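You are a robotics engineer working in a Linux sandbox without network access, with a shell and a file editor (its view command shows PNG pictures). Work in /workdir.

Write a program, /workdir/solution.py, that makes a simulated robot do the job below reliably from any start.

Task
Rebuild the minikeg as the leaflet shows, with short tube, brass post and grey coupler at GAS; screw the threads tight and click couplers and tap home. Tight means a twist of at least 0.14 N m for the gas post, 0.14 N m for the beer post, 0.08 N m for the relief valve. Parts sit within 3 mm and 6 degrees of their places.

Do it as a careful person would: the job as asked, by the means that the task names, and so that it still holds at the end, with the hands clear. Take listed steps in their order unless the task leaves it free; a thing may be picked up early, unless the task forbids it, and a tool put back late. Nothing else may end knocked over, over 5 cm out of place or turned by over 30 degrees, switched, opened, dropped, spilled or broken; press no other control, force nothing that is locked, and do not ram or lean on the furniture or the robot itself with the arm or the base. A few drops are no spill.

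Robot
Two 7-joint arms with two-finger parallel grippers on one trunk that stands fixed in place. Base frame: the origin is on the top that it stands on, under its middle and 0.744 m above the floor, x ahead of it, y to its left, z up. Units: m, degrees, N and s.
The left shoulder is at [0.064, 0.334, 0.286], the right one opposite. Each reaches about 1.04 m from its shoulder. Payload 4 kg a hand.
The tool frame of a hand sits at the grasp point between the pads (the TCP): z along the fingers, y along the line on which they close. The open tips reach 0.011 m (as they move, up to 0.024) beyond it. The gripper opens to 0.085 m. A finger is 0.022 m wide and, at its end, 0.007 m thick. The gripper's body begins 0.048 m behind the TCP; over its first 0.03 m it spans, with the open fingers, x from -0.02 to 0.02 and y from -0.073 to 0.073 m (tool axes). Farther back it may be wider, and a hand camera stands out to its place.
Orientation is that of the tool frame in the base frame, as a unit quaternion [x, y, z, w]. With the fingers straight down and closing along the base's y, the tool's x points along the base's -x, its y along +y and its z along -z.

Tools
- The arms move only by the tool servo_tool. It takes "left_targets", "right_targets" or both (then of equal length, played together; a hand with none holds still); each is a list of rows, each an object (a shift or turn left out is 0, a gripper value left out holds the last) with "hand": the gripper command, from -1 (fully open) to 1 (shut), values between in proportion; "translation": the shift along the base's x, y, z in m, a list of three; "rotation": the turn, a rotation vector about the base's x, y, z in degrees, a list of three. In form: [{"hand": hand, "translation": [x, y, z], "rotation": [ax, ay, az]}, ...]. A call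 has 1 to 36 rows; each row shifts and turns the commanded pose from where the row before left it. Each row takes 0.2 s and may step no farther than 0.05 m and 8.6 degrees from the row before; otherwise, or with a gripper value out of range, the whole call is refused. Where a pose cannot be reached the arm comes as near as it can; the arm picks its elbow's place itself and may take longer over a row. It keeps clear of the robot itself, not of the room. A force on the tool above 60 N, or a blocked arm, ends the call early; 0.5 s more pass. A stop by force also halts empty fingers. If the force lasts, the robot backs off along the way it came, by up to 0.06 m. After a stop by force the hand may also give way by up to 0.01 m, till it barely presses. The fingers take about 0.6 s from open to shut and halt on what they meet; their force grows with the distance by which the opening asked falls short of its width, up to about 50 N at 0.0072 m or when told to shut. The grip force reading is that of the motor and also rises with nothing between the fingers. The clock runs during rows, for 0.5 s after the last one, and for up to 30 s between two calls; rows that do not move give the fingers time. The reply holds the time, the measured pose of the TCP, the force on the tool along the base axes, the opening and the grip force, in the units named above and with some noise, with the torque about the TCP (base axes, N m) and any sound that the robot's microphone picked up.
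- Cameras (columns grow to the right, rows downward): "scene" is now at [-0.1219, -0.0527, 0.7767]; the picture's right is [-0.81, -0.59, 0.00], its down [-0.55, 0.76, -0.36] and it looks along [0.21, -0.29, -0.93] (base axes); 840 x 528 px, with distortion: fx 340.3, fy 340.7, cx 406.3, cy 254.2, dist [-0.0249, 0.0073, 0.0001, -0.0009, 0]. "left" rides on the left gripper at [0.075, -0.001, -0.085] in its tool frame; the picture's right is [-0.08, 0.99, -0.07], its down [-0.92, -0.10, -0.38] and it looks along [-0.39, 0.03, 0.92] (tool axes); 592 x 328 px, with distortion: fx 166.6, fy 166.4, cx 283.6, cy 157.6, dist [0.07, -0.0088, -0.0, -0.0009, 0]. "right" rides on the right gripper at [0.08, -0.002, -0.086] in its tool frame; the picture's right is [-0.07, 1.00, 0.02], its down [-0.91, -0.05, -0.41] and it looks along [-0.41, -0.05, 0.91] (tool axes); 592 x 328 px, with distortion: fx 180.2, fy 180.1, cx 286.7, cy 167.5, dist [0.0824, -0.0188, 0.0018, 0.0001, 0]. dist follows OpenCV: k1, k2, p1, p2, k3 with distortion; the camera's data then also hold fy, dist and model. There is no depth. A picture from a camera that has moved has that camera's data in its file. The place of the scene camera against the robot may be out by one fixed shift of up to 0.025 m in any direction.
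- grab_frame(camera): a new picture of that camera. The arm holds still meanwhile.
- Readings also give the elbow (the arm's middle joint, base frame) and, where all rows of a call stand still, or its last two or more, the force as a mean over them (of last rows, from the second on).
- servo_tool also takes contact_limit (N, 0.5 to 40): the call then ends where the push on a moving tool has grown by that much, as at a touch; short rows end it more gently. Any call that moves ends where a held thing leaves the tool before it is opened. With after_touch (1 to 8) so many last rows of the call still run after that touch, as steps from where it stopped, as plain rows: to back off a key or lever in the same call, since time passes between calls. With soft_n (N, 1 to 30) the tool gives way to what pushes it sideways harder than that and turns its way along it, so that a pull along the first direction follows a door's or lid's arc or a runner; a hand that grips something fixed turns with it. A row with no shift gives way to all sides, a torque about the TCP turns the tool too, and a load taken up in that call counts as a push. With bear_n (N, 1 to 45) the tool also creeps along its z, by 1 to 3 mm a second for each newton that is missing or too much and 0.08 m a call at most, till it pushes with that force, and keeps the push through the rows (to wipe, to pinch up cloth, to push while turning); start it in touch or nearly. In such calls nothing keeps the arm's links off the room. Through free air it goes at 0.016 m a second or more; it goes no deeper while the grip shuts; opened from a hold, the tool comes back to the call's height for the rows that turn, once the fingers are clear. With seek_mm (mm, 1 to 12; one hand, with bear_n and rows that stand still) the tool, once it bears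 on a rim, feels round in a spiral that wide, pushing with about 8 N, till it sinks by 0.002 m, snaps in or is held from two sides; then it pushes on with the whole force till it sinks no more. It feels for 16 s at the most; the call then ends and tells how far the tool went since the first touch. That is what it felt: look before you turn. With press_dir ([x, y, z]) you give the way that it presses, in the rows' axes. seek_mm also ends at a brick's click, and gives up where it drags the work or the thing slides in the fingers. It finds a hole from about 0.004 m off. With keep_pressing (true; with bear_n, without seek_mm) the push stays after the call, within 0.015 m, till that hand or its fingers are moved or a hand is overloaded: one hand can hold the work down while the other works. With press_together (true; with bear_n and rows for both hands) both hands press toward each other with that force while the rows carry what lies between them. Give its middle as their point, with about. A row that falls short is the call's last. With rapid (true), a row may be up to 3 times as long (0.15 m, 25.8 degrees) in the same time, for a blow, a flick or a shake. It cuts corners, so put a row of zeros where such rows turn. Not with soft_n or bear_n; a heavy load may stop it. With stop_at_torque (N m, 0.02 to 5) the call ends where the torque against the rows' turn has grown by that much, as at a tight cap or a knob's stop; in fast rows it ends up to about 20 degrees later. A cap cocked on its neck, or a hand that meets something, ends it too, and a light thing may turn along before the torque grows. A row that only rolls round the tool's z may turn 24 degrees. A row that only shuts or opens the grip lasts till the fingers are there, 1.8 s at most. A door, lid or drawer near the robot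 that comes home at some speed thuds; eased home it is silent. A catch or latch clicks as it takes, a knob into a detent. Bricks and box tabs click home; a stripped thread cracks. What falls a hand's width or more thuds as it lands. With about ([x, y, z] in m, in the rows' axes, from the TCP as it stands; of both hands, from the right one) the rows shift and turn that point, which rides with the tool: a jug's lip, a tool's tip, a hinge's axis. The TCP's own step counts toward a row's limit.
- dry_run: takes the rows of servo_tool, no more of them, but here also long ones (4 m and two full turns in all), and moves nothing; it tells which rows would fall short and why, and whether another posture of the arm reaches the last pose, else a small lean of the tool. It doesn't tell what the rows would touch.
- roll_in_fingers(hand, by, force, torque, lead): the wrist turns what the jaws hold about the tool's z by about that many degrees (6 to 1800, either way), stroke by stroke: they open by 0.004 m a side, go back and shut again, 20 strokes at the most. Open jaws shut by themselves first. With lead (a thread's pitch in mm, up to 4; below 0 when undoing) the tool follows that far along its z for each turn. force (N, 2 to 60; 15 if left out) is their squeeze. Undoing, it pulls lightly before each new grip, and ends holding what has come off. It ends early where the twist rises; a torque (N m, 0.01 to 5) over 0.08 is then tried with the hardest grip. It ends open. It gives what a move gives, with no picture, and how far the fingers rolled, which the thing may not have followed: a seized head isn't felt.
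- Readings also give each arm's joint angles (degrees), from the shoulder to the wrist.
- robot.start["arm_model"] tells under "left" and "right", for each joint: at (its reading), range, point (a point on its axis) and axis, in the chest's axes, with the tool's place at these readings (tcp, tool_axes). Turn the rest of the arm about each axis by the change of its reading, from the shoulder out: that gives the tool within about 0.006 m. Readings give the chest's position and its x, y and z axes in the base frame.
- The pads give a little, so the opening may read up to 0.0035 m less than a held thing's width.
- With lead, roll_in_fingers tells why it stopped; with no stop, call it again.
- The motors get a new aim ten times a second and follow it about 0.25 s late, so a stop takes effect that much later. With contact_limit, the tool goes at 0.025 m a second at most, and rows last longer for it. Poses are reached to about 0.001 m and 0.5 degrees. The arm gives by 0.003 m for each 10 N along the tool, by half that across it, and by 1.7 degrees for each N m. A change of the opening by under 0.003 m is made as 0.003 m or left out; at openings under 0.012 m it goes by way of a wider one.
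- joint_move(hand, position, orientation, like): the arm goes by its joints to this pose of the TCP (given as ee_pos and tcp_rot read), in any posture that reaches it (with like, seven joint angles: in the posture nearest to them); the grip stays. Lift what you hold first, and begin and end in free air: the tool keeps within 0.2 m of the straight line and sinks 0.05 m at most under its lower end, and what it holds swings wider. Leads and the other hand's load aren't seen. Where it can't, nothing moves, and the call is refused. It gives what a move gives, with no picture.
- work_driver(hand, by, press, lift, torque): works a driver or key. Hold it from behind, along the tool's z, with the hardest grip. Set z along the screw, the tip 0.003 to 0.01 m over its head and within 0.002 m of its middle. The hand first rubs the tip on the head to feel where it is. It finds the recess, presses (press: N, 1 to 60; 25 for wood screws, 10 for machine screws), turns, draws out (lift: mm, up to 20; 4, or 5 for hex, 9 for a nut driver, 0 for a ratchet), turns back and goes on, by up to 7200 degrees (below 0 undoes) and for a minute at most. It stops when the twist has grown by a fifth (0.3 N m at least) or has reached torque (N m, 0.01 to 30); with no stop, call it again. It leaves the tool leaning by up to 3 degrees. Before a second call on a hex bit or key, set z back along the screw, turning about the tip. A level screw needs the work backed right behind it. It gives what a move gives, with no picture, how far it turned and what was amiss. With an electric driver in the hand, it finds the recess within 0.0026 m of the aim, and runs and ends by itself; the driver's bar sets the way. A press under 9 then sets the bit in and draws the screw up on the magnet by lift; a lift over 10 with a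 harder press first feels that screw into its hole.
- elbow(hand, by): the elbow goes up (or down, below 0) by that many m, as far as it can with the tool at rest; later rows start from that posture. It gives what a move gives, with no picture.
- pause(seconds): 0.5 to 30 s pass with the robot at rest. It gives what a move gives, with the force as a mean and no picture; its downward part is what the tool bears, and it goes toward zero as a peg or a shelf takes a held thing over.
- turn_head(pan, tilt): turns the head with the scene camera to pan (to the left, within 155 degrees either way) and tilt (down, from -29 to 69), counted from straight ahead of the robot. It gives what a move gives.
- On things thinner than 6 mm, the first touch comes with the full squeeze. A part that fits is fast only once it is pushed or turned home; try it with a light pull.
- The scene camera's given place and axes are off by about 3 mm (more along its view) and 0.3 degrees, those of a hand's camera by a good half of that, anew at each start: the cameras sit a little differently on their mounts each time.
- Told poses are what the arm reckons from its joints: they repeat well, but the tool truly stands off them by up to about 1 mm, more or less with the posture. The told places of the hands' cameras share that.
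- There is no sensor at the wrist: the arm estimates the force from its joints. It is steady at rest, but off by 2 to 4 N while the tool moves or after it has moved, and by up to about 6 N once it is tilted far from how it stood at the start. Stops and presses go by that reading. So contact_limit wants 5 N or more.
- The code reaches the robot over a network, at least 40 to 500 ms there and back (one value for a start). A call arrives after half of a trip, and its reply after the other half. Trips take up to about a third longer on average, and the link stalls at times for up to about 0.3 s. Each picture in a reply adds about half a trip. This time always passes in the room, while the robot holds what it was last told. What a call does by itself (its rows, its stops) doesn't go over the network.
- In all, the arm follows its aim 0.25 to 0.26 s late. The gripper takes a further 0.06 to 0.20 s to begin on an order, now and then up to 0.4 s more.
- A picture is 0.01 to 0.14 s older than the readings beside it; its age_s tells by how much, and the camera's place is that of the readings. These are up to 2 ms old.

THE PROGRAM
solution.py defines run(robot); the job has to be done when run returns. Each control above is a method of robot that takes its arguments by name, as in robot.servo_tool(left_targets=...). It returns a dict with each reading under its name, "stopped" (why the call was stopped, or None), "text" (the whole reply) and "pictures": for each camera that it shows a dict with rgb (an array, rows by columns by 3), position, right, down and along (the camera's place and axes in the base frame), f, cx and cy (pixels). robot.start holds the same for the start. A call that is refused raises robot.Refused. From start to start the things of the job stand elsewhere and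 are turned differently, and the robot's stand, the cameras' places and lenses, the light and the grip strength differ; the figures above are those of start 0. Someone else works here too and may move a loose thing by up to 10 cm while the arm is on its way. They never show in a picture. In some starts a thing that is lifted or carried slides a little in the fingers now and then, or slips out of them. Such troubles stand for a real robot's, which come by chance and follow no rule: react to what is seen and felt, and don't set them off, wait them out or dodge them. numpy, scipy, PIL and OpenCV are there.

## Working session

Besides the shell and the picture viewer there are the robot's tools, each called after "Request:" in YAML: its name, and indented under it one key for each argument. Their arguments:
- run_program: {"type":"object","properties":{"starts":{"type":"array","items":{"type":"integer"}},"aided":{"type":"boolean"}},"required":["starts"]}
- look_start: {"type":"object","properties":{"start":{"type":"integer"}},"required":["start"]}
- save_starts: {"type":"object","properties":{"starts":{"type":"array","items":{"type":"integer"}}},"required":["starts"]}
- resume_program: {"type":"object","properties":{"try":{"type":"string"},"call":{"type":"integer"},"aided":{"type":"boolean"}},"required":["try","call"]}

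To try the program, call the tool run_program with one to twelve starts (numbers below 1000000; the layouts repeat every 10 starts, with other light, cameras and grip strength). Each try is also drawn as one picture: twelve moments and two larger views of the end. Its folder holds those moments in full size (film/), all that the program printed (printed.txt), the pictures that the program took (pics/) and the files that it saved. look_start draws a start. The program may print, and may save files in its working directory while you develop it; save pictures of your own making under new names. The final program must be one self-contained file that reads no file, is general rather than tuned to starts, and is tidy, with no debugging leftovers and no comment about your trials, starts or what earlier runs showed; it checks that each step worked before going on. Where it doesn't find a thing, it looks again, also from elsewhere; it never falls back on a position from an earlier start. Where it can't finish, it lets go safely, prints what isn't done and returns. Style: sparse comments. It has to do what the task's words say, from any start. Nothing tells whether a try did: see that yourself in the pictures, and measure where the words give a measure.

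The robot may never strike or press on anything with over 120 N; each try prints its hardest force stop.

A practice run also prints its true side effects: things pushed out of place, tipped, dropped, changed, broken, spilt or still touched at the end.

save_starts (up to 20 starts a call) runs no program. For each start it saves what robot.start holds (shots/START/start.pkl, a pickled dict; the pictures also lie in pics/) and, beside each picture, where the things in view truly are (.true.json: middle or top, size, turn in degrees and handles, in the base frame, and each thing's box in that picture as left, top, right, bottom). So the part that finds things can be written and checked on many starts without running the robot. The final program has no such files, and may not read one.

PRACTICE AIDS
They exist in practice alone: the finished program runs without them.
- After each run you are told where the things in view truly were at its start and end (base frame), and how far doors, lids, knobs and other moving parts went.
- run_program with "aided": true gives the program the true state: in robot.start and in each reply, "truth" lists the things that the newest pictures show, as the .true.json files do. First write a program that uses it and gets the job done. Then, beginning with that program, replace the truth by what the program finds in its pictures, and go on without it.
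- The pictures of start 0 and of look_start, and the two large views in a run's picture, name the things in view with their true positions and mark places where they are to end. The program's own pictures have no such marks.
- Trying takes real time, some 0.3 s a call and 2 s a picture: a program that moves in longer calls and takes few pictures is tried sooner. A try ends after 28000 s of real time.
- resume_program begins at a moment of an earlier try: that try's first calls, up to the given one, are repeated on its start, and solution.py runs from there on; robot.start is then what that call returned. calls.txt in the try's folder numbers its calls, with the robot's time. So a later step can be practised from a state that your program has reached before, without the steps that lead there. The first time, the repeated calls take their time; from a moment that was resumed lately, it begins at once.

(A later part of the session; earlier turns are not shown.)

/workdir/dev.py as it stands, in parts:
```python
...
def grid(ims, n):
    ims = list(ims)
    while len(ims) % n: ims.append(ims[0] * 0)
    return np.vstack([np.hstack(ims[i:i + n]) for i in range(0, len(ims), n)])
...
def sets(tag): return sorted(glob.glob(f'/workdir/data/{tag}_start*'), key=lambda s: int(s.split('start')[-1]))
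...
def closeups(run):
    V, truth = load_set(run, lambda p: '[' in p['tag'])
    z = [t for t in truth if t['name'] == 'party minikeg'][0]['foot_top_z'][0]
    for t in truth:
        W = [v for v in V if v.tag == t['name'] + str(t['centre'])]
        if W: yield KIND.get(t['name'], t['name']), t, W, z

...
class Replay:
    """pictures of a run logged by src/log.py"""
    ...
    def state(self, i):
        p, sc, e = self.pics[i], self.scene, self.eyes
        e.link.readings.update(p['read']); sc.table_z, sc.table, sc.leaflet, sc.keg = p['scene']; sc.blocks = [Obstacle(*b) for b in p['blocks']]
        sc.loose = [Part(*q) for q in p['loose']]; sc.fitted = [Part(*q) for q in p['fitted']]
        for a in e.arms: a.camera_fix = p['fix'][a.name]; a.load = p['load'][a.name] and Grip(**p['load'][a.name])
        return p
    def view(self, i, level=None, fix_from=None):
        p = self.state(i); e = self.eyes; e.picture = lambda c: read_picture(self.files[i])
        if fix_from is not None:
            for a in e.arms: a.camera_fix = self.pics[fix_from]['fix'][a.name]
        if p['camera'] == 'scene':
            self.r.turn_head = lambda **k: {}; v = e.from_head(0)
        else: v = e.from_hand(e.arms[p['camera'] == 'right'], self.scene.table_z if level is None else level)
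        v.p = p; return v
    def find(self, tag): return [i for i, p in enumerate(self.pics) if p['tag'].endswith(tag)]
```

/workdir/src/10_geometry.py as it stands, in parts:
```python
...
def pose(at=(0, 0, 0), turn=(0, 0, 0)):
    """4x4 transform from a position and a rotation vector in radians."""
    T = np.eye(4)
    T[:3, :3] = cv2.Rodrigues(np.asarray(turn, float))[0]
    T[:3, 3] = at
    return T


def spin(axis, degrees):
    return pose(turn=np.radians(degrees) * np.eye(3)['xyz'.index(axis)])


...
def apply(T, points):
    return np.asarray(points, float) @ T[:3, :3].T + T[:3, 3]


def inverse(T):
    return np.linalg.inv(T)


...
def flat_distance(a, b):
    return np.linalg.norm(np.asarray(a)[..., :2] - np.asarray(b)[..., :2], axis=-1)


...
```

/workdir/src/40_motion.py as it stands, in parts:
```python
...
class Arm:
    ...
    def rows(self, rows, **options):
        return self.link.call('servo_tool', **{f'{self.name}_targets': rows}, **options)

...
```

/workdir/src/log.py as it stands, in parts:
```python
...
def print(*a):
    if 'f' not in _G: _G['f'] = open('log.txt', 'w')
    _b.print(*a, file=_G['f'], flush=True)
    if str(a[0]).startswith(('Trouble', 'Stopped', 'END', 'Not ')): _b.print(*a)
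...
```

```bash
cd /workdir; cp -r runs/019_start* data/; sed -n '/^install.*poppet GAS/,$p' data/019_start40/log.txt | cut -c1-210
```

```text
install t=835 n=399 pic=69 poppet GAS
  pick t=835 n=399 pic=69 poppet right slant 0 open 20 q [ 48.  25. -30. 137.  30.  24. -79.]
    confirm t=853 n=406 pic=69 
      confirm -> moved [-0.  -0.1  0. ] true-mine [ 0.2 -0.6  1.3] tilt 0/0
      load truth poppet pic 71 open 6.3 true-mine [ 0.2  0.5 -0.5] tilt 0/0
      sight_load -> [0. 0. 0.] [0. 0. 0.] 0.00 0
  fit t=864 n=415 pic=71 
      load truth poppet pic 72 open 6.3 true-mine [-0.4 -0.3 -0.5] tilt 0/0
      sight_load -> [-0.6  0.  -0.1] [ 0.  -0.7 -0. ] 0.44 12
      sight_keg -> [ 1.4  0.6 -0. ] [0.  0.  0.1] 0.67 432
   peck [0. 0. 0.] 150.79840740662087
   rests 148.79840740662087
   home 148.79840740662087
    fit -> true-mine [0.5 0.4 0.5] tilt 0/0
install t=888 n=435 pic=73 poppet BEER
  pick t=888 n=435 pic=73 poppet right slant 0 open 20 q [-68.  38.   0. 109.   0.  33.  33.]
    confirm t=894 n=438 pic=73 
      confirm -> moved [ 0.1 -0.  -0. ] true-mine [-1.   0.2  0.2] tilt 0/0
      load truth poppet pic 75 open 6.3 true-mine [-0.6  0.5  0.6] tilt 1/0
      sight_load -> [0.3 0.  0.1] [0.  0.3 0. ] 0.76 15
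  fit t=909 n=451 pic=75 
      load truth poppet pic 76 open 6.3 true-mine [-1.   0.6  0.9] tilt 1/0
      sight_load -> [-0.5  0.  -0.1] [ 0.  -0.6 -0. ] 0.53 16
      sight_keg -> [ 1.2  1.  -0. ] [0.  0.  0.3] 0.63 469
   peck [0. 0. 0.] 150.3978781045789
   rests 148.99787810457886
   home 148.99787810457886
    fit -> true-mine [0.3 0.5 0.5] tilt 0/0
install t=934 n=472 pic=77 gas post GAS
  pick t=934 n=472 pic=77 gas post right slant 60 open 44 q [ 75.  46.   0. 109.  37.  47.  30.]
    confirm t=940 n=475 pic=77 
      confirm -> moved [-1.2  0.4 -0. ] true-mine [ 1.1 -1.4 -0.3] tilt 90/90
      load truth gas post pic 79 open 30.0 true-mine [-1.8 -0.1  0.8] tilt 90/90
      sight_load -> [ 0.1  0.  -0.2] [ 0.1  0.3 -0.1] 0.70 195
  set_down t=955 n=488 pic=79 
      load truth gas post pic 80 open 30.0 true-mine [-2.3 -0.1  1.5] tilt 1/0
      sight_load -> [0.3 0.  0.3] [-0.5  0.3  0.3] 0.65 199
    examine t=976 n=502 pic=81 [342.3 240.8  -3.7] 0.000 promise 2.00
      examine -> gas post [341.7 241.2  20.1] tilt 0 share 0.70 ev 216 true-mine [ 0.3 -0.2 -0.1] tilt 0/0
  pick t=987 n=508 pic=83 gas post right slant 0 open 40 q [ 64.  60.   0.  60.   0.  60. 116.]
    confirm t=994 n=511 pic=83 
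      confirm -> moved [ 0.   0.3 -0. ] true-mine [ 0.3 -0.4 -0.1] tilt 0/0
      load truth gas post pic 85 open 26.1 true-mine [-1.3 -0.5 -0.1] tilt 0/0
      sight_load -> [ 0.1  0.  -0.1] [-0.  -0.2  0.3] 0.68 134
  fit t=1005 n=520 pic=85 
      load truth gas post pic 86 open 26.1 true-mine [ 0.3 -0.8  0.2] tilt 0/0
      sight_load -> [0.2 0.  0.2] [ 0.  -0.5 -1.1] 0.56 136
      sight_keg -> [ 0.9  1.  -0. ] [0.  0.  0.2] 0.61 494
      [538 servo_tool] heard: thud
   peck [0. 0. 0.] 148.89798503708658
   rests 148.89798503708658
    screw t=1032 n=540 pic=86 
      [541 roll_in_fingers] fingers rolled: 120.0 | sum 120.0 q7 -60 open 39.3 at [ 233.8 -358.8  173.5] F [ 0.  -1.1 -0.5]
      [601 roll_in_fingers] fingers rolled: 87.0 | stopped: the twist at the wrist rose to the torque asked for | sum 1407.0 q7 -22 open 39.3 at [ 233.6 -359.2  169.7] F [ 0.6 -1.3  0.6]
   home 143.3985855896594
    fit -> true-mine [ 0.5  0.4 -1.3] tilt 0/0
install t=1204 n=604 pic=87 beer post BEER
  pick t=1204 n=604 pic=87 beer post right slant 120 open 44 q [-29.  52.   0.  90.   3.  67.   4.]
    confirm t=1212 n=607 pic=87 
      confirm -> moved [ 0.   0.1 -0. ] true-mine [-0.9 -0.  -0.1] tilt 90/90
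      load truth beer post pic 89 open 30.0 true-mine [-0.2  0.1  0.6] tilt 90/90
      sight_load -> [ 0.6  0.  -0. ] [-0.2 -0.8  0.1] 0.81 136
  set_down t=1224 n=617 pic=89 
      load truth beer post pic 90 open 30.0 true-mine [-0.5  0.2  0. ] tilt 90/90
      sight_load -> [0.2 0.  0. ] [-0.7 -0.3  0.4] 0.61 71
    examine t=1241 n=631 pic=91 [ 287.7 -733.    -3.7] 0.000 promise 2.00
      examine -> beer post [ 288.3 -734.     9.4] tilt 90 share 0.64 ev 193 true-mine [-0.3  1.  -0.4] tilt 90/90
  pick t=1247 n=635 pic=93 beer post right slant 60 open 44 q [ -76.   42.    0.  125. -103.   24.  -26.]
    confirm t=1256 n=638 pic=93 
      confirm -> moved [-0.7  0.7 -0. ] true-mine [ 0.4  0.3 -0.4] tilt 90/90
      load truth beer post pic 95 open 30.0 true-mine [ 0.3  0.3 -0.4] tilt 90/90
      sight_load -> [ 0.1  0.  -0.4] [ 0. -0. -0.] 0.62 206
  set_down t=1271 n=651 pic=95 
      load truth beer post pic 96 open 30.0 true-mine [ 0.2 -0.   0.1] tilt 0/0
      sight_load -> [ 0.1  0.  -0. ] [ 0.  0. -0.] 0.46 211
    examine t=1296 n=667 pic=97 [ 287.7 -733.    -3.7] 0.000 promise 2.00
      examine -> beer post [ 287.1 -732.9   20.1] tilt 0 share 0.60 ev 165 true-mine [-0.1 -0.1 -0.1] tilt 0/0
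  pick t=1307 n=672 pic=99 beer post right slant 0 open 40 q [-61.  43.   0. 103.   0.  34. -58.]
    confirm t=1313 n=674 pic=99 
      confirm -> moved [-0.1 -0.2 -0. ] true-mine [-0.   0.1 -0.1] tilt 0/0
      load truth beer post pic 101 open 26.1 true-mine [0.3 0.4 0.4] tilt 1/0
      sight_load -> [0.2 0.  0.2] [ 0.  -0.2 -0.9] 0.63 137
  fit t=1323 n=682 pic=101 
      load truth beer post pic 102 open 26.1 true-mine [-0.4  0.8  0.1] tilt 1/0
      sight_load -> [0.1 0.  0.1] [ 0.  -0.7 -0.3] 0.45 135
      sight_keg -> [ 1.   0.6 -0. ] [0.  0.  0.4] 0.61 505
   peck [0. 0. 0.] 148.69749844388977
   rests 148.69743853063
    screw t=1343 n=697 pic=102 
      [698 roll_in_fingers] fingers rolled: 120.0 | sum 120.0 q7 -157 open 39.3 at [ 227.1 -243.2  173.4] F [ 0.4  0.2 -0.1]
      [760 roll_in_fingers] fingers rolled: 87.0 | stopped: the twist at the wrist rose to the torque asked for | sum 1407.0 q7 -90 open 39.3 at [ 227.3 -242.   170.9] F [ 0.8 -1.3  0. ]
   home 144.5977380346843
    fit -> true-mine [ 0.3  0.5 -1.3] tilt 0/0
install t=1522 n=763 pic=103 gas coupler GAS
  pick t=1522 n=763 pic=103 gas coupler right slant 63 open 47 q [-46.  53.   0.  87.  -4.  69.  -5.]
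    confirm t=1530 n=766 pic=103 
      confirm -> moved [-0.4  0.4 -0. ] true-mine [-0.7 -0.8  0.7] tilt 93/94
      load truth gas coupler pic 105 open 32.1 true-mine [-0.8  0.4 -1.4] tilt 93/94
      sight_load -> [-0.3  0.  -0. ] [ 0.   1.2 -0. ] 0.69 157
  set_down t=1542 n=776 pic=105 
      load truth gas coupler pic 106 open 32.1 true-mine [-0.8  0.8 -0.1] tilt 1/0 yaw 178
      sight_load -> [0.1 0.  0.5] [ 1.3  1.1 -0.6] 0.66 230
    examine t=1564 n=789 pic=107 [ 236.3 -781.5   -3.7] 0.000 promise 2.00
      examine -> gas coupler [ 230.9 -770.9   17.4] tilt 0 share 0.68 ev 245 true-mine [ 0.5  0.5 -0.4] tilt 0/0 yaw 178
  pick t=1575 n=794 pic=109 gas coupler right slant 0 open 43 q [-69.  43.   0. 101.   0.  37.   7.]
    confirm t=1583 n=796 pic=109 
      confirm -> moved [ 0.8 -0.7 -0. ] true-mine [-0.4  1.2 -0.4] tilt 0/0 yaw 179
      load truth gas coupler pic 111 open 28.8 true-mine [-0.3  0.1  0.2] tilt 1/0 yaw 179
      sight_load -> [-0.2  0.   0.2] [ 0.  -1.1 -0.1] 0.75 86
  fit t=1595 n=806 pic=111 
      load truth gas coupler pic 112 open 28.8 true-mine [-0.6  0.7  0.5] tilt 0/0 yaw 179
      sight_load -> [-0.8  0.  -0.1] [ 0.  -1.  -1.3] 0.78 106
      sight_keg -> [ 1.2  0.3 -0. ] [0. 0. 0.] 0.62 498
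   peck [0. 0. 0.] 186.2954947060197
   rests 174.59549470601965
      [827 servo_tool] heard: snap
   pressed 0.2034 [-9.   4.2 43.9]
   home 169.29564574697153
    fit -> true-mine [ 0.   0.8 -0.9] tilt 0/0 yaw 179
install t=1624 n=830 pic=113 beer coupler BEER
  pick t=1624 n=830 pic=113 beer coupler right slant 114 open 43 q [-37.  39.   0. 121.  -6.  40.  -6.]
    confirm t=1630 n=833 pic=113 
      confirm -> moved [-0.  0. -0.] true-mine [-0.2  0.   0.6] tilt 94/94
      load truth beer coupler pic 115 open 28.8 true-mine [ 0.3 -0.1  0.1] tilt 94/94
      sight_load -> [0.4 0.  0.4] [-0. -1.  0.] 0.70 98
  set_down t=1645 n=846 pic=115 
      load truth beer coupler pic 116 open 28.8 true-mine [ 0.9  0.2 -0.3] tilt 94/94
      sight_load -> [0.3 0.  0.4] [-0.  -0.7  0. ] 0.67 167
    examine t=1658 n=856 pic=117 [ 288.5 -708.    -3.7] 0.000 promise 2.00
      examine -> beer coupler [ 290.4 -709.1   11.6] tilt 94 share 0.64 ev 183 true-mine [-0.4  0.1  0.4] tilt 94/94
  pick t=1663 n=860 pic=119 beer coupler right slant 64 open 43 q [-38.  42.   0. 124.  86.  28.  28.]
    confirm t=1675 n=864 pic=119 
      confirm -> moved [ 0.2  0.3 -0. ] true-mine [-0.6 -0.1  0.4] tilt 94/94
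      load truth beer coupler pic 121 open 28.5 true-mine [-0.9 -1.1  0.7] tilt 94/94
      sight_load -> [0.4 0.  0.8] [ 0.1  1.  -0.1] 0.66 137
  set_down t=1689 n=877 pic=121 
      load truth beer coupler pic 122 open 28.5 true-mine [-0.5 -0.2  0.3] tilt 0/0
      sight_load -> [0.7 0.  0.4] [-0.1  0.2  0. ] 0.72 145
    examine t=1709 n=888 pic=123 [ 236.3 -781.5   -3.7] 0.000 promise 2.00
      examine -> beer coupler [ 236.9 -781.2   17. ] tilt 0 share 0.72 ev 215 true-mine [-0.9  0.2 -0. ] tilt 0/0
  pick t=1720 n=894 pic=125 beer coupler right slant 0 open 43 q [-69.  44.   0.  98.   0.  38.  93.]
    confirm t=1725 n=896 pic=125 
      confirm -> moved [-0.2  0.2  0. ] true-mine [-0.7  0.  -0. ] tilt 0/0
      load truth beer coupler pic 127 open 28.8 true-mine [-0.6 -1.   0.1] tilt 0/0
      sight_load -> [-0.6  0.   0.1] [0.  0.1 0.1] 0.67 131
  fit t=1736 n=905 pic=127 
      load truth beer coupler pic 128 open 28.8 true-mine [-1.1 -0.2 -0.5] tilt 0/0
      sight_load -> [-1.   0.  -0.2] [-0.  -0.9  0. ] 0.64 117
      sight_keg -> [ 0.8  1.3 -0. ] [ 0.   0.  -0.1] 0.69 413
   peck [0. 0. 0.] 186.09563683693457
   rests 173.59563683693457
      [927 servo_tool] heard: snap
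   pressed 0.2037 [-8.  -7.9 44. ]
   home 169.59533490620333
    fit -> true-mine [ 0.3  0.5 -0.9] tilt 0/0
install t=1767 n=930 pic=129 tap BEER
  pick t=1767 n=930 pic=129 tap right slant 0 open 34 q [  68.   27.    0.  128.    0.   25. -108.]
    confirm t=1777 n=933 pic=129 
      confirm -> moved [ 0.1 -0.1 -0. ] true-mine [0.7 0.1 0.9] tilt 0/0 yaw 1
      load truth tap pic 131 open 20.1 true-mine [ 0.3 -0.3 -0.3] tilt 0/0 yaw 1
      sight_load -> [-0.  0.  0.] [-0.  -0.1  0.3] 0.66 50
  fit t=1789 n=943 pic=131 
      load truth tap pic 132 open 20.1 true-mine [ 0.5 -0.3  0. ] tilt 0/0 yaw 1
      sight_load -> [0.1 0.  0. ] [0.  0.1 0.4] 0.52 122
      sight_keg -> [ 0.6  1.  -0. ] [0.  0.  0.2] 0.62 465
   peck [0. 0. 0.] 210.08452483271185
   rests 201.08408213885514
      [964 servo_tool] heard: snap
   pressed 0.2351 [-7.  -6.9 45.8]
   home 194.48372798058418
      [965 servo_tool] heard: pop
    fit -> true-mine [0.3 1.5 0.6] tilt 0/0 yaw 1
END t=1829 calls 970 pics 133 cpu 107
```

View /workdir/runs/019_start41/film.png

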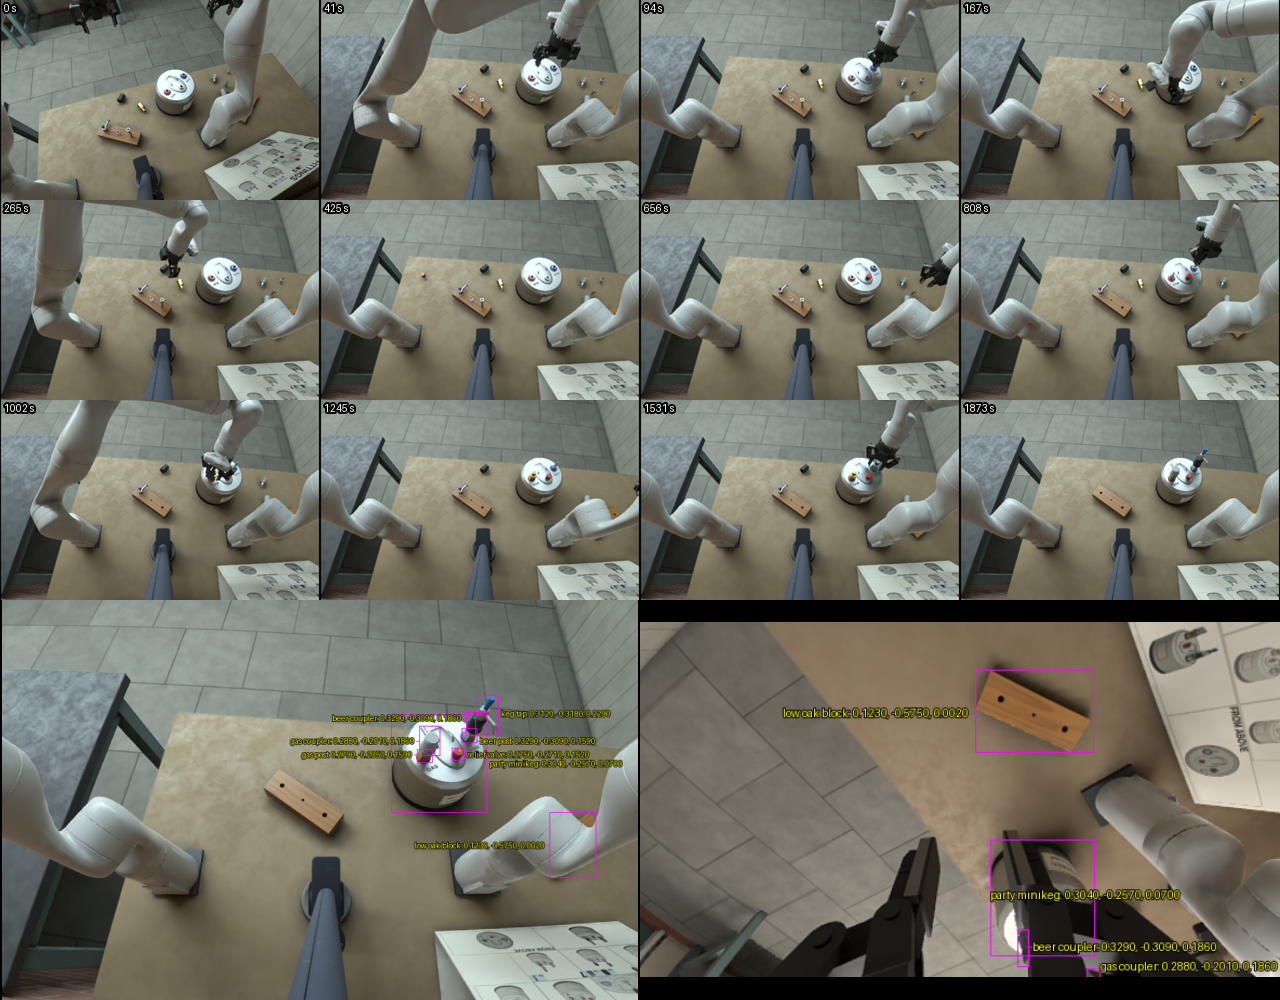

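```bash
cd /workdir && cat > calls.py <<'E'
import pickle, sys, numpy as np
np.set_printoptions(precision=1, suppress=True, linewidth=220)
rec = pickle.load(open(f'data/{sys.argv[1]}/rec.pkl', 'rb'))
for n, c, a, tag, r in rec['calls']:
    if any(int(s.split('-')[0]) <= n <= int(s.split('-')[-1]) for s in sys.argv[2:]):
        h = a.get('hand') or a.get('camera') or ('left' if 'left_targets' in a else 'right'); rows = a.get(h + '_targets', [])
        if h + '_ee_pos' not in r: print(n, c); continue
        sh = sum((np.array(w.get('translation', [0, 0, 0.])) for w in rows), np.zeros(3)) * 1000
        print(n, c[:5], h[0], len(rows), sh, {k: v for k, v in a.items() if k in ('contact_limit', 'bear_n', 'by')} or '', 'hand' if rows and 'hand' in rows[0] else '', 't', r['clock'], np.array(r[h + '_ee_pos']) * 1000, 'F', np.array(r[h + '_ft_force']), 'Tq', np.array(r[h + '_ft_torque']) * 100, 'w %.1f' % (r[h + '_gripper_width'] * 1000), r.get('heard') or '', (r['stopped'] or '')[:50])
E
python3 calls.py 019_start40 524-543 822-830 958-967; for s in 40 41 42 44 45 47; do echo == $s; grep -n "heard\|Trouble\|^install.*\(post\|coupler\|tap\)" data/019_start$s/log.txt | cut -c1-130 | tr '\n' ';' | tr -s ' '; echo; done
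```

```text
524 joint r 0 [0. 0. 0.]   t 1015.0 [ 232.4 -359.8  246.2] F [ 0.9 -0.4 -0.2] Tq [  2.  30. -10.] w 26.1  
525 grab_frame
526 servo r 1 [  1.2   1.4 -24.9]   t 1016.5 [ 232.9 -357.7  221.3] F [ 0.1 -1.2  0.2] Tq [16. -2. -2.] w 26.1  
527 servo r 1 [ 0.7 -0.7  0. ]   t 1017.5 [ 234.4 -358.8  221.4] F [ 0.1 -1.3 -0.3] Tq [13.  3. -2.] w 26.1  
528 servo r 1 [-0.8  0.4 -0.1]   t 1018.5 [ 234.2 -358.7  221.1] F [ 0.7 -1.4 -0.5] Tq [20.  7. -5.] w 26.1  
529 servo r 1 [-0.6  0.3  0.2]   t 1019.5 [ 232.8 -357.9  221.8] F [ 0.9 -1.1 -0.5] Tq [ 19.  20. -22.] w 26.1  
530 servo r 7 [  0.8  -0.5 -39.1] {'contact_limit': 10}  t 1021.8 [ 233.  -358.3  181.7] F [ 0.9 -0.8 -1. ] Tq [ 7. 25. -4.] w 26.1  
531 servo r 1 [ 0.6 -0.1  0.5]   t 1022.8 [ 234.3 -358.3  183.1] F [ 0.9 -1.  -1.5] Tq [  6.  22. -12.] w 26.1  
532 servo r 1 [-0.7 -0.1 -0.9]   t 1023.7 [ 233.4 -358.4  182. ] F [ 0.7 -0.8 -1.6] Tq [  2.  13. -10.] w 26.1  
533 servo r 1 [0.2 0.  0.2]   t 1024.7 [ 233.4 -358.3  181.9] F [ 0.3 -0.5 -1.2] Tq [ -5.   9. -10.] w 26.1  
534 servo r 1 [ 0.2 -0.1  0.3]   t 1025.7 [ 234.5 -359.3  182.4] F [ 0.4 -1.3 -1.1] Tq [ 10.  19. -11.] w 26.1  
535 servo r 1 [ 0.   0.  -1.9]   t 1026.6 [ 234.3 -359.4  180.1] F [ 0.7 -1.3 -1.1] Tq [24. 25. -9.] w 26.1  
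536 servo r 1 [ 0.   0.  -1.9]   t 1027.6 [ 234.3 -359.2  178.9] F [ 0.7 -1.6 -1.1] Tq [29. 25. -6.] w 26.1  
537 servo r 1 [ 0.   0.  -1.9]   t 1028.7 [ 233.7 -359.   176.6] F [ 0.3  0.3 -1. ] Tq [18. 16. -8.] w 26.1  
538 servo r 1 [ 0.   0.  -1.9]   t 1029.7 [ 233.8 -358.7  175.2] F [ 0.7 -0.5 -0.5] Tq [12. 18.  0.] w 26.1 thud 
539 servo r 1 [ 0.   0.  -1.6]   t 1030.7 [ 233.8 -358.7  175.1] F [-0.5 -0.5  5.3] Tq [14. 19.  0.] w 26.1  
540 servo r 1 [0.  0.  1.2]   t 1031.7 [ 233.8 -358.7  175.2] F [ 0.1 -0.6  2.7] Tq [14. 19.  0.] w 26.1  
541 roll_ r 0 [0. 0. 0.] {'by': 120}  t 1039.7 [ 233.8 -358.8  173.5] F [ 0.  -1.1 -0.5] Tq [ 10.   1. -10.] w 39.3  
542 servo r 6 [0. 0. 0.]   t 1042.2 [ 233.9 -359.6  173.4] F [ 0.6 -0.2 -0.7] Tq [-6. 13. -6.] w 39.3  
543 servo r 1 [-0.1  0.9  0.1]   t 1043.2 [ 233.9 -357.9  174.1] F [ 0.3 -0.3 -0.5] Tq [-4.  1. -9.] w 39.3  
822 servo r 1 [ 0.1 -0.1 -5.3] {'contact_limit': 10}  t 1613.3 [ 233.8 -359.1  215.4] F [-0.2 -0.5 -0.3] Tq [ 2. -1. -6.] w 28.8  
823 servo r 1 [ 0.   0.  -1.9]   t 1614.3 [ 233.8 -359.3  212.9] F [-0.5 -0.2  0. ] Tq [-6. -8. -2.] w 28.8  
824 servo r 1 [ 0.   0.  -1.9]   t 1615.3 [ 233.8 -359.1  211.8] F [-0.8 -0.1 -0.1] Tq [-14. -15.  -2.] w 28.8  
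825 servo r 1 [ 0.   0.  -1.9]   t 1616.2 [ 233.5 -358.9  209.3] F [-0.7 -0.6 -0.6] Tq [  1. -16.  -3.] w 28.8  
826 servo r 1 [ 0.   0.  -1.9]   t 1617.2 [ 233.9 -359.1  208.7] F [-1.2 -0.7  1.4] Tq [  1. -11.  -4.] w 28.8  
827 servo r 10 [0. 0. 0.] {'bear_n': 45}  t 1620.0 [ 235.  -358.8  203.4] F [-9.   4.2 43.9] Tq [12. 35. -3.] w 28.8 snap 
828 servo r 1 [0. 0. 0.]  hand t 1622.0 [ 234.2 -358.7  203.4] F [ 0.4 -1.1 -0.6] Tq [14. 13. -1.] w 42.9  
829 servo r 3 [ 0.  0. 55.]   t 1623.5 [ 233.  -359.5  242.3] F [ 1.1 -1.2 -0.6] Tq [ 15.  28. -22.] w 42.9  
830 grab_frame
958 servo r 1 [ 0.  0. -2.]   t 1808.2 [ 227.6 -242.4  250.7] F [ 0.1 -1.5 -0.2] Tq [  4.  14. -15.] w 20.1  
959 servo r 1 [ 0.   0.  -1.9]   t 1809.2 [ 227.5 -242.4  248.7] F [ 0.3 -1.3 -0.6] Tq [  8.  12. -19.] w 20.1  
960 servo r 1 [ 0.   0.  -1.9]   t 1810.2 [ 227.3 -242.4  246.3] F [ 0.5 -1.4 -0.8] Tq [ 11.  16. -16.] w 20.1  
961 servo r 1 [ 0.   0.  -1.9]   t 1811.1 [ 227.6 -242.3  244.6] F [ 0.3 -1.1 -0.5] Tq [ 10.  18. -16.] w 20.1  
962 servo r 1 [ 0.   0.  -1.9]   t 1812.1 [ 227.4 -242.6  242.5] F [ 0.2 -1.  -0.5] Tq [  1.  23. -17.] w 20.1  
963 servo r 1 [ 0.   0.  -1.9]   t 1813.0 [ 227.6 -242.5  241.7] F [-0.1 -0.9  2.2] Tq [ -3.  19. -14.] w 20.1  
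964 servo r 10 [0. 0. 0.] {'bear_n': 45}  t 1815.8 [ 228.2 -242.2  235.1] F [-7.  -6.9 45.8] Tq [ -6.  40. -14.] w 20.1 snap 
965 servo r 1 [0. 0. 0.]  hand t 1818.0 [ 228.3 -242.5  236.4] F [ 0.4 -0.5 -0.1] Tq [ -6.   7. -15.] w 33.6 pop 
966 servo r 3 [ 0.  0. 55.]   t 1819.3 [ 227.4 -242.4  274.2] F [ 0.1 -0.5  0.2] Tq [  2.   6. -17.] w 33.6  
967 grab_frame
== 40
119:install t=934 n=472 pic=77 gas post GAS;139: [538 servo_tool] heard: thud;147:install t=1204 n=604 pic=87 beer post BEER;184:install t=1522 n=763 pic=103 gas coupler GAS;206: [827 servo_tool] heard: snap;210:install t=1624 n=830 pic=113 beer coupler BEER;242: [927 servo_tool] heard: snap;246:install t=1767 n=930 pic=129 tap BEER;258: [964 servo_tool] heard: snap;261: [965 servo_tool] heard: pop;
== 41
109:install t=814 n=408 pic=71 gas post GAS;146:install t=1170 n=584 pic=87 beer post BEER;184:install t=1584 n=792 pic=103 gas coupler GAS;206: [865 servo_tool] heard: snap;210:install t=1696 n=868 pic=113 beer coupler BEER;232: [931 servo_tool] heard: snap;236:install t=1791 n=934 pic=123 tap BEER;251: [994 servo_tool] heard: snap;
== 42
119:install t=760 n=439 pic=75 gas post GAS;156:install t=1064 n=606 pic=91 beer post BEER;183:install t=1312 n=725 pic=101 gas coupler GAS;205: [799 servo_tool] heard: snap;209:install t=1414 n=802 pic=111 beer coupler BEER;231: [866 servo_tool] heard: snap;235:install t=1498 n=869 pic=121 tap BEER;247: [907 servo_tool] heard: snap;250: [908 servo_tool] heard: pop;
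== 44
111:install t=830 n=404 pic=73 gas post GAS;132: [474 servo_tool] heard: thud;149:install t=1190 n=607 pic=83 beer post BEER;176:install t=1457 n=733 pic=93 gas coupler GAS;193: [782 joint_move] heard: thud | stopped (right hand): the held thing left the tool; the commanded pose is now the measure;194:Trouble with the gas coupler: stopped (right hand): the held thing left the tool; the commanded pose is now the measured one;233: [985 servo_tool] heard: snap;237:install t=1951 n=988 pic=150 beer coupler BEER;252:Trouble with the beer coupler: it is not in the hand;281: [1119 servo_tool] heard: snap;285:install t=2150 n=1122 pic=174 tap BEER;297: [1158 servo_tool] heard: snap;
== 45
119:install t=930 n=456 pic=77 gas post GAS;146:install t=1199 n=576 pic=87 beer post BEER;173:install t=1461 n=701 pic=97 gas coupler GAS;199: [786 servo_tool] heard: snap;203:install t=1606 n=789 pic=111 beer coupler BEER;225: [860 servo_tool] heard: snap;229:install t=1723 n=863 pic=121 tap BEER;241: [897 servo_tool] heard: snap;244: [898 servo_tool] heard: pop;
== 47
121:install t=837 n=464 pic=81 gas post GAS;151:install t=1111 n=610 pic=91 beer post BEER;188:install t=1395 n=766 pic=107 gas coupler GAS;210: [832 servo_tool] heard: snap;214:install t=1490 n=835 pic=117 beer coupler BEER;236: [897 servo_tool] heard: snap;240:install t=1580 n=900 pic=127 tap BEER;252: [938 servo_tool] heard: snap;
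```

```bash
cd /workdir && cat > t22.py <<'E'
from dev import *
ims=[]
for run in sets('019'):
    R = Replay(run)
    idx=[i for i in R.find('fit') if 3<=len(R.pics[i]['fitted'])<=7]
    print(run)
    for i in idx:
        p=R.state(i); k=[t for t in p['truth'] if t['name']=='party minikeg'][0]; K=pose([*k['centre'][:2],k['foot_top_z'][0]])@spin('z',k['yaw'])
        print('  ',i,len(p['fitted']),p['load'][p['camera']] and p['load'][p['camera']]['kind'],k['centre'],k['tilt'],[(t['name'][:6],(apply(inverse(K),t['centre'])*1000).round().tolist(),t['tilt']) for t in p['truth'] if ('poppet' in t['name'] or 'tube' in t['name']) and flat_distance(t['centre'],k['centre'])<.2])
    if run[-2:] in ('40','44'):
        for i in idx[4:7]:
            v=R.view(i); im=v.rgb[:,:,::-1].astype(np.uint8).copy(); cv2.putText(im,run[-2:]+' '+str(i),(5,20),0,0.6,(0,255,255),1); ims.append(im)
cv2.imwrite('v/a.png', grid([ims[i] for i in (0,3,1,4,2,5)],2))
E
python3 t22.py | cut -c1-220; python3 calls.py 019_start44 468-477
```

```text
/workdir/data/019_start40
   68 3 None [0.23, -0.301, 0.074] 0 [('short ', [-58.0, -1.0, 134.0], 0), ('long d', [58.0, -0.0, 93.0], 0)]
   71 3 poppet [0.23, -0.301, 0.074] 0 [('short ', [-58.0, -1.0, 134.0], 0), ('long d', [58.0, -0.0, 93.0], 0), ('poppet', [-58.0, 1.0, 207.0], 0)]
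   72 4 None [0.23, -0.301, 0.074] 0 [('short ', [-58.0, -1.0, 134.0], 0), ('long d', [58.0, -0.0, 93.0], 0), ('poppet', [-58.0, 0.0, 170.0], 0)]
   75 4 poppet [0.23, -0.301, 0.074] 0 [('short ', [-58.0, -1.0, 134.0], 0), ('poppet', [57.0, 1.0, 206.0], 1), ('long d', [58.0, -0.0, 93.0], 0), ('poppet', [-58.0, 0.0, 170.0], 0)]
   76 5 None [0.23, -0.301, 0.074] 0 [('short ', [-58.0, -1.0, 134.0], 0), ('poppet', [58.0, -0.0, 170.0], 0), ('long d', [58.0, -0.0, 93.0], 0), ('poppet', [-58.0, 0.0, 170.0], 0)]
   85 5 gas post [0.23, -0.301, 0.074] 0 [('short ', [-58.0, -1.0, 134.0], 0), ('poppet', [58.0, -0.0, 170.0], 0), ('long d', [58.0, -0.0, 93.0], 0), ('poppet', [-58.0, 0.0, 170.0], 0)]
   86 6 None [0.23, -0.301, 0.074] 0 [('short ', [-58.0, 0.0, 134.0], 0), ('long d', [58.0, -0.0, 93.0], 0), ('poppet', [-58.0, 0.0, 170.0], 0)]
   101 6 beer post [0.23, -0.301, 0.074] 0 [('short ', [-58.0, 0.0, 134.0], 0), ('poppet', [175.0, -4.0, 6.0], 90), ('long d', [58.0, -0.0, 93.0], 0), ('poppet', [-58.0, 0.0, 170.0], 0)]
   102 7 None [0.23, -0.301, 0.074] 0 [('short ', [-58.0, 0.0, 134.0], 0), ('poppet', [175.0, -4.0, 6.0], 90), ('long d', [58.0, -1.0, 93.0], 0), ('poppet', [-57.0, -0.0, 170.0], 0)]
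   111 7 gas coupler [0.23, -0.301, 0.074] 0 [('short ', [-58.0, 0.0, 134.0], 0), ('poppet', [175.0, -4.0, 6.0], 90), ('long d', [58.0, -1.0, 93.0], 0), ('poppet', [-57.0, -0.0, 170.0], 0)]
/workdir/data/019_start41
   62 3 None [0.304, -0.256, 0.07] 0 [('short ', [-58.0, 0.0, 134.0], 0), ('long d', [58.0, 1.0, 93.0], 0)]
   65 3 poppet [0.304, -0.256, 0.07] 0 [('short ', [-58.0, 0.0, 134.0], 0), ('long d', [58.0, 1.0, 93.0], 0), ('poppet', [-57.0, 1.0, 207.0], 0)]
   66 4 None [0.304, -0.256, 0.07] 0 [('short ', [-58.0, 0.0, 134.0], 0), ('long d', [57.0, 1.0, 93.0], 0), ('poppet', [-59.0, 1.0, 170.0], 0)]
   69 4 poppet [0.304, -0.256, 0.07] 0 [('short ', [-58.0, 0.0, 134.0], 0), ('poppet', [58.0, 1.0, 207.0], 0), ('long d', [57.0, 1.0, 93.0], 0), ('poppet', [-59.0, 1.0, 170.0], 0)]
   70 5 None [0.304, -0.256, 0.07] 0 [('short ', [-58.0, 0.0, 134.0], 0), ('poppet', [57.0, 0.0, 170.0], 0), ('long d', [58.0, 1.0, 93.0], 0), ('poppet', [-59.0, 1.0, 170.0], 0)]
   85 5 gas post [0.304, -0.256, 0.07] 0 [('short ', [-58.0, 0.0, 134.0], 0), ('poppet', [57.0, 0.0, 170.0], 0), ('long d', [58.0, 1.0, 93.0], 0), ('poppet', [-59.0, 1.0, 170.0], 0)]
   86 6 None [0.304, -0.256, 0.07] 0 [('short ', [-58.0, 0.0, 134.0], 0), ('poppet', [57.0, 0.0, 170.0], 0), ('long d', [57.0, 1.0, 93.0], 0), ('poppet', [-59.0, 1.0, 170.0], 0)]
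   101 6 beer post [0.304, -0.256, 0.07] 0 [('short ', [-58.0, 0.0, 134.0], 0), ('poppet', [57.0, 0.0, 170.0], 0), ('long d', [57.0, 1.0, 93.0], 0), ('poppet', [-59.0, 1.0, 170.0], 0)]
   102 7 None [0.305, -0.257, 0.07] 0 [('short ', [-58.0, 0.0, 134.0], 0), ('poppet', [57.0, 0.0, 170.0], 0), ('long d', [57.0, 0.0, 93.0], 0), ('poppet', [-59.0, 1.0, 170.0], 0)]
   111 7 gas coupler [0.305, -0.257, 0.07] 0 [('short ', [-58.0, 0.0, 134.0], 0), ('poppet', [57.0, 0.0, 170.0], 0), ('long d', [57.0, 0.0, 93.0], 0), ('poppet', [-59.0, 1.0, 170.0], 0)]
/workdir/data/019_start42
   66 3 None [0.293, -0.298, 0.073] 0 [('short ', [-59.0, 0.0, 134.0], 0), ('long d', [58.0, 0.0, 92.0], 0)]
   69 3 poppet [0.293, -0.298, 0.073] 0 [('short ', [-59.0, 0.0, 134.0], 0), ('long d', [58.0, 0.0, 92.0], 0), ('poppet', [-59.0, 0.0, 207.0], 0)]
   70 4 None [0.293, -0.298, 0.073] 0 [('short ', [-59.0, 0.0, 134.0], 0), ('long d', [58.0, 0.0, 92.0], 0), ('poppet', [-58.0, -0.0, 169.0], 0)]
   73 4 poppet [0.293, -0.298, 0.073] 0 [('short ', [-59.0, 0.0, 134.0], 0), ('poppet', [57.0, 0.0, 208.0], 1), ('long d', [58.0, 0.0, 92.0], 0), ('poppet', [-58.0, -0.0, 169.0], 0)]
   74 5 None [0.293, -0.298, 0.073] 0 [('short ', [-59.0, 0.0, 134.0], 0), ('poppet', [57.0, 0.0, 169.0], 0), ('long d', [58.0, 0.0, 92.0], 0), ('poppet', [-58.0, -0.0, 169.0], 0)]
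   89 5 gas post [0.293, -0.298, 0.073] 0 [('short ', [-59.0, 0.0, 134.0], 0), ('poppet', [57.0, 0.0, 169.0], 0), ('long d', [58.0, 0.0, 92.0], 0), ('poppet', [-58.0, -0.0, 169.0], 0)]
   90 6 None [0.293, -0.299, 0.073] 0 [('short ', [-57.0, 1.0, 134.0], 0), ('poppet', [58.0, 0.0, 169.0], 0), ('long d', [58.0, 0.0, 92.0], 0), ('poppet', [-57.0, 1.0, 169.0], 0)]
   99 6 beer post [0.293, -0.299, 0.073] 0 [('short ', [-57.0, 1.0, 134.0], 0), ('poppet', [58.0, 0.0, 169.0], 0), ('long d', [58.0, 0.0, 92.0], 0), ('poppet', [-57.0, 1.0, 169.0], 0)]
   100 7 None [0.292, -0.298, 0.073] 0 [('short ', [-59.0, 0.0, 134.0], 0), ('poppet', [57.0, 0.0, 169.0], 0), ('long d', [57.0, -1.0, 92.0], 0), ('poppet', [-58.0, -0.0, 169.0], 0)]
   109 7 gas coupler [0.292, -0.298, 0.073] 0 [('short ', [-59.0, 0.0, 134.0], 0), ('poppet', [57.0, 0.0, 169.0], 0), ('long d', [57.0, -1.0, 92.0], 0), ('poppet', [-58.0, -0.0, 169.0], 0)]
/workdir/data/019_start44
   64 3 None [0.275, -0.273, 0.073] 0 [('short ', [-58.0, 0.0, 134.0], 0), ('long d', [58.0, -0.0, 92.0], 0)]
   67 3 poppet [0.275, -0.273, 0.073] 0 [('short ', [-58.0, 0.0, 134.0], 0), ('long d', [58.0, -0.0, 92.0], 0), ('poppet', [-59.0, 1.0, 208.0], 0)]
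   68 4 None [0.275, -0.273, 0.073] 0 [('short ', [-59.0, 1.0, 134.0], 0), ('long d', [58.0, -0.0, 92.0], 0), ('poppet', [-59.0, 0.0, 169.0], 0)]
   71 4 poppet [0.275, -0.273, 0.073] 0 [('short ', [-59.0, 1.0, 134.0], 0), ('poppet', [57.0, 0.0, 206.0], 0), ('long d', [58.0, -0.0, 92.0], 0), ('poppet', [-59.0, 0.0, 169.0], 0)]
   72 5 None [0.275, -0.273, 0.073] 0 [('short ', [-59.0, 1.0, 134.0], 0), ('poppet', [57.0, 0.0, 169.0], 0), ('long d', [57.0, 0.0, 92.0], 0), ('poppet', [-59.0, 0.0, 169.0], 0)]
   81 5 gas post [0.275, -0.273, 0.073] 0 [('short ', [-59.0, 1.0, 134.0], 0), ('poppet', [57.0, 0.0, 169.0], 0), ('long d', [57.0, 0.0, 92.0], 0), ('poppet', [-59.0, 0.0, 169.0], 0)]
   82 6 None [0.275, -0.272, 0.073] 0 [('short ', [-58.0, -1.0, 134.0], 0), ('poppet', [184.0, -3.0, 6.0], 90), ('long d', [58.0, 1.0, 92.0], 0), ('poppet', [-57.0, -1.0, 169.0], 0)]
   91 6 beer post [0.275, -0.272, 0.073] 0 [('short ', [-58.0, -1.0, 134.0], 0), ('poppet', [184.0, -3.0, 6.0], 90), ('long d', [58.0, 1.0, 92.0], 0), ('poppet', [-57.0, -1.0, 169.0], 0)]
   92 7 None [0.274, -0.273, 0.073] 0 [('short ', [-57.0, -0.0, 134.0], 0), ('poppet', [182.0, -7.0, 6.0], 90), ('long d', [57.0, -1.0, 92.0], 0), ('poppet', [-57.0, -0.0, 169.0], 0)]
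   148 7 gas coupler [0.274, -0.273, 0.073] 0 [('short ', [-57.0, -0.0, 134.0], 0), ('poppet', [182.0, -7.0, 6.0], 90), ('long d', [57.0, -1.0, 92.0], 0), ('poppet', [-57.0, -0.0, 169.0], 0)]
/workdir/data/019_start45
   68 3 None [0.22, -0.206, 0.076] 0 [('short ', [-59.0, -0.0, 134.0], 0), ('long d', [58.0, 0.0, 92.0], 0)]
   71 3 poppet [0.22, -0.206, 0.076] 0 [('short ', [-59.0, -0.0, 134.0], 0), ('long d', [58.0, 0.0, 92.0], 0), ('poppet', [-58.0, -0.0, 207.0], 0)]
   72 4 None [0.22, -0.206, 0.076] 0 [('short ', [-58.0, -0.0, 134.0], 0), ('long d', [58.0, 0.0, 92.0], 0), ('poppet', [-58.0, -0.0, 169.0], 0)]
   75 4 poppet [0.22, -0.206, 0.076] 0 [('short ', [-58.0, -0.0, 134.0], 0), ('poppet', [58.0, 0.0, 206.0], 0), ('long d', [58.0, 0.0, 92.0], 0), ('poppet', [-58.0, -0.0, 169.0], 0)]
   76 5 None [0.22, -0.206, 0.076] 0 [('short ', [-58.0, -0.0, 134.0], 0), ('poppet', [57.0, -0.0, 169.0], 0), ('long d', [58.0, 0.0, 92.0], 0), ('poppet', [-58.0, -0.0, 169.0], 0)]
   85 5 gas post [0.22, -0.206, 0.076] 0 [('short ', [-58.0, -0.0, 134.0], 0), ('poppet', [57.0, -0.0, 169.0], 0), ('long d', [58.0, 0.0, 92.0], 0), ('poppet', [-58.0, -0.0, 169.0], 0)]
   86 6 None [0.22, -0.206, 0.076] 0 [('short ', [-59.0, -0.0, 134.0], 0), ('poppet', [57.0, -0.0, 169.0], 0), ('long d', [57.0, -0.0, 92.0], 0), ('poppet', [-58.0, -0.0, 169.0], 0)]
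   95 6 beer post [0.22, -0.206, 0.076] 0 [('short ', [-59.0, -0.0, 134.0], 0), ('poppet', [57.0, -0.0, 169.0], 0), ('long d', [57.0, -0.0, 92.0], 0), ('poppet', [-58.0, -0.0, 169.0], 0)]
   96 7 None [0.219, -0.206, 0.076] 0 [('short ', [-58.0, -0.0, 134.0], 0), ('poppet', [58.0, 0.0, 169.0], 0), ('long d', [58.0, 0.0, 92.0], 0), ('poppet', [-57.0, -1.0, 169.0], 0)]
   109 7 gas coupler [0.219, -0.206, 0.076] 0 [('short ', [-58.0, -0.0, 134.0], 0), ('poppet', [58.0, 0.0, 169.0], 0), ('long d', [58.0, 0.0, 92.0], 0), ('poppet', [-57.0, -1.0, 169.0], 0)]
/workdir/data/019_start47
   72 3 None [0.265, -0.299, 0.074] 0 [('short ', [-58.0, -0.0, 134.0], 0), ('long d', [59.0, -0.0, 92.0], 0)]
   75 3 poppet [0.265, -0.299, 0.074] 0 [('short ', [-58.0, -0.0, 134.0], 0), ('long d', [59.0, -0.0, 92.0], 0), ('poppet', [-57.0, 1.0, 207.0], 0)]
   76 4 None [0.265, -0.299, 0.074] 0 [('short ', [-58.0, -0.0, 134.0], 0), ('long d', [59.0, -0.0, 92.0], 0), ('poppet', [-57.0, 1.0, 169.0], 0)]
   79 4 poppet [0.265, -0.299, 0.074] 0 [('short ', [-58.0, -0.0, 134.0], 0), ('poppet', [57.0, -1.0, 207.0], 0), ('long d', [59.0, -0.0, 92.0], 0), ('poppet', [-57.0, 1.0, 169.0], 0)]
   80 5 None [0.265, -0.299, 0.074] 0 [('short ', [-58.0, -0.0, 134.0], 0), ('poppet', [58.0, -1.0, 169.0], 0), ('long d', [59.0, -0.0, 92.0], 0), ('poppet', [-57.0, 1.0, 169.0], 0)]
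   89 5 gas post [0.265, -0.299, 0.074] 0 [('short ', [-58.0, -0.0, 134.0], 0), ('poppet', [58.0, -1.0, 169.0], 0), ('long d', [59.0, -0.0, 92.0], 0), ('poppet', [-57.0, 1.0, 169.0], 0)]
   90 6 None [0.265, -0.299, 0.074] 0 [('short ', [-58.0, -1.0, 134.0], 0), ('poppet', [57.0, -1.0, 169.0], 0), ('long d', [57.0, -1.0, 92.0], 0), ('poppet', [-58.0, -0.0, 169.0], 0)]
   105 6 beer post [0.265, -0.299, 0.074] 0 [('short ', [-58.0, -1.0, 134.0], 0), ('poppet', [57.0, -1.0, 169.0], 0), ('long d', [57.0, -1.0, 92.0], 0), ('poppet', [-58.0, -0.0, 169.0], 0)]
   106 7 None [0.265, -0.299, 0.074] 0 [('short ', [-58.0, -1.0, 134.0], 0), ('poppet', [57.0, -1.0, 169.0], 0), ('long d', [57.0, -1.0, 92.0], 0), ('poppet', [-58.0, -0.0, 169.0], 0)]
   115 7 gas coupler [0.265, -0.299, 0.074] 0 [('short ', [-58.0, -1.0, 134.0], 0), ('poppet', [57.0, -1.0, 169.0], 0), ('long d', [57.0, -1.0, 92.0], 0), ('poppet', [-58.0, -0.0, 169.0], 0)]
468 servo r 1 [0. 0. 2.]   t 926.4 [ 323.9 -241.   179.9] F [ 1.8 -2.1 -0.6] Tq [42. 42. 13.] w 26.0  
469 servo r 1 [1.2 0.4 2. ]   t 927.4 [ 324.9 -240.6  182.3] F [ 0.2 -1.1 -1.2] Tq [39. 20. 10.] w 26.0  
470 servo r 1 [ 0.2 -0.  -0.4]   t 928.4 [ 325.1 -240.5  181.9] F [-1.  -0.7 -0.7] Tq [18. 53.  7.] w 26.0  
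471 servo r 1 [ 0.  -0.1  0. ]   t 929.4 [ 325.1 -240.5  181.9] F [-1.  -0.7 -1. ] Tq [18. 54.  7.] w 26.0  
472 servo r 1 [ 0.  -0.1  0. ]   t 930.4 [ 324.9 -240.5  181.8] F [-1.1 -1.1 -0.8] Tq [26. 59. -1.] w 26.0  
473 servo r 1 [ 0.   0.  -1.9]   t 931.3 [ 325.1 -240.7  180.4] F [-1.8 -1.   0.4] Tq [30. 51. 13.] w 26.0  
474 servo r 1 [ 0.   0.  -1.9]   t 932.3 [ 325.1 -240.5  178.5] F [-2.3 -1.6  2.1] Tq [47. 47. -5.] w 26.0 thud 
475 servo r 1 [ 0.   0.  -1.9]   t 933.3 [ 325.1 -240.5  178.5] F [-2.  -1.7  5.9] Tq [40. 39. -7.] w 26.0  
476 servo r 1 [0. 0. 2.]   t 934.3 [ 325.2 -240.5  178.5] F [-2.4 -1.4  1.2] Tq [42. 47.  2.] w 26.0  
477 servo r 1 [0. 0. 2.]   t 935.2 [ 325.1 -240.8  180. ] F [-1.6 -0.9 -0.3] Tq [41. 46.  2.] w 26.0  
```

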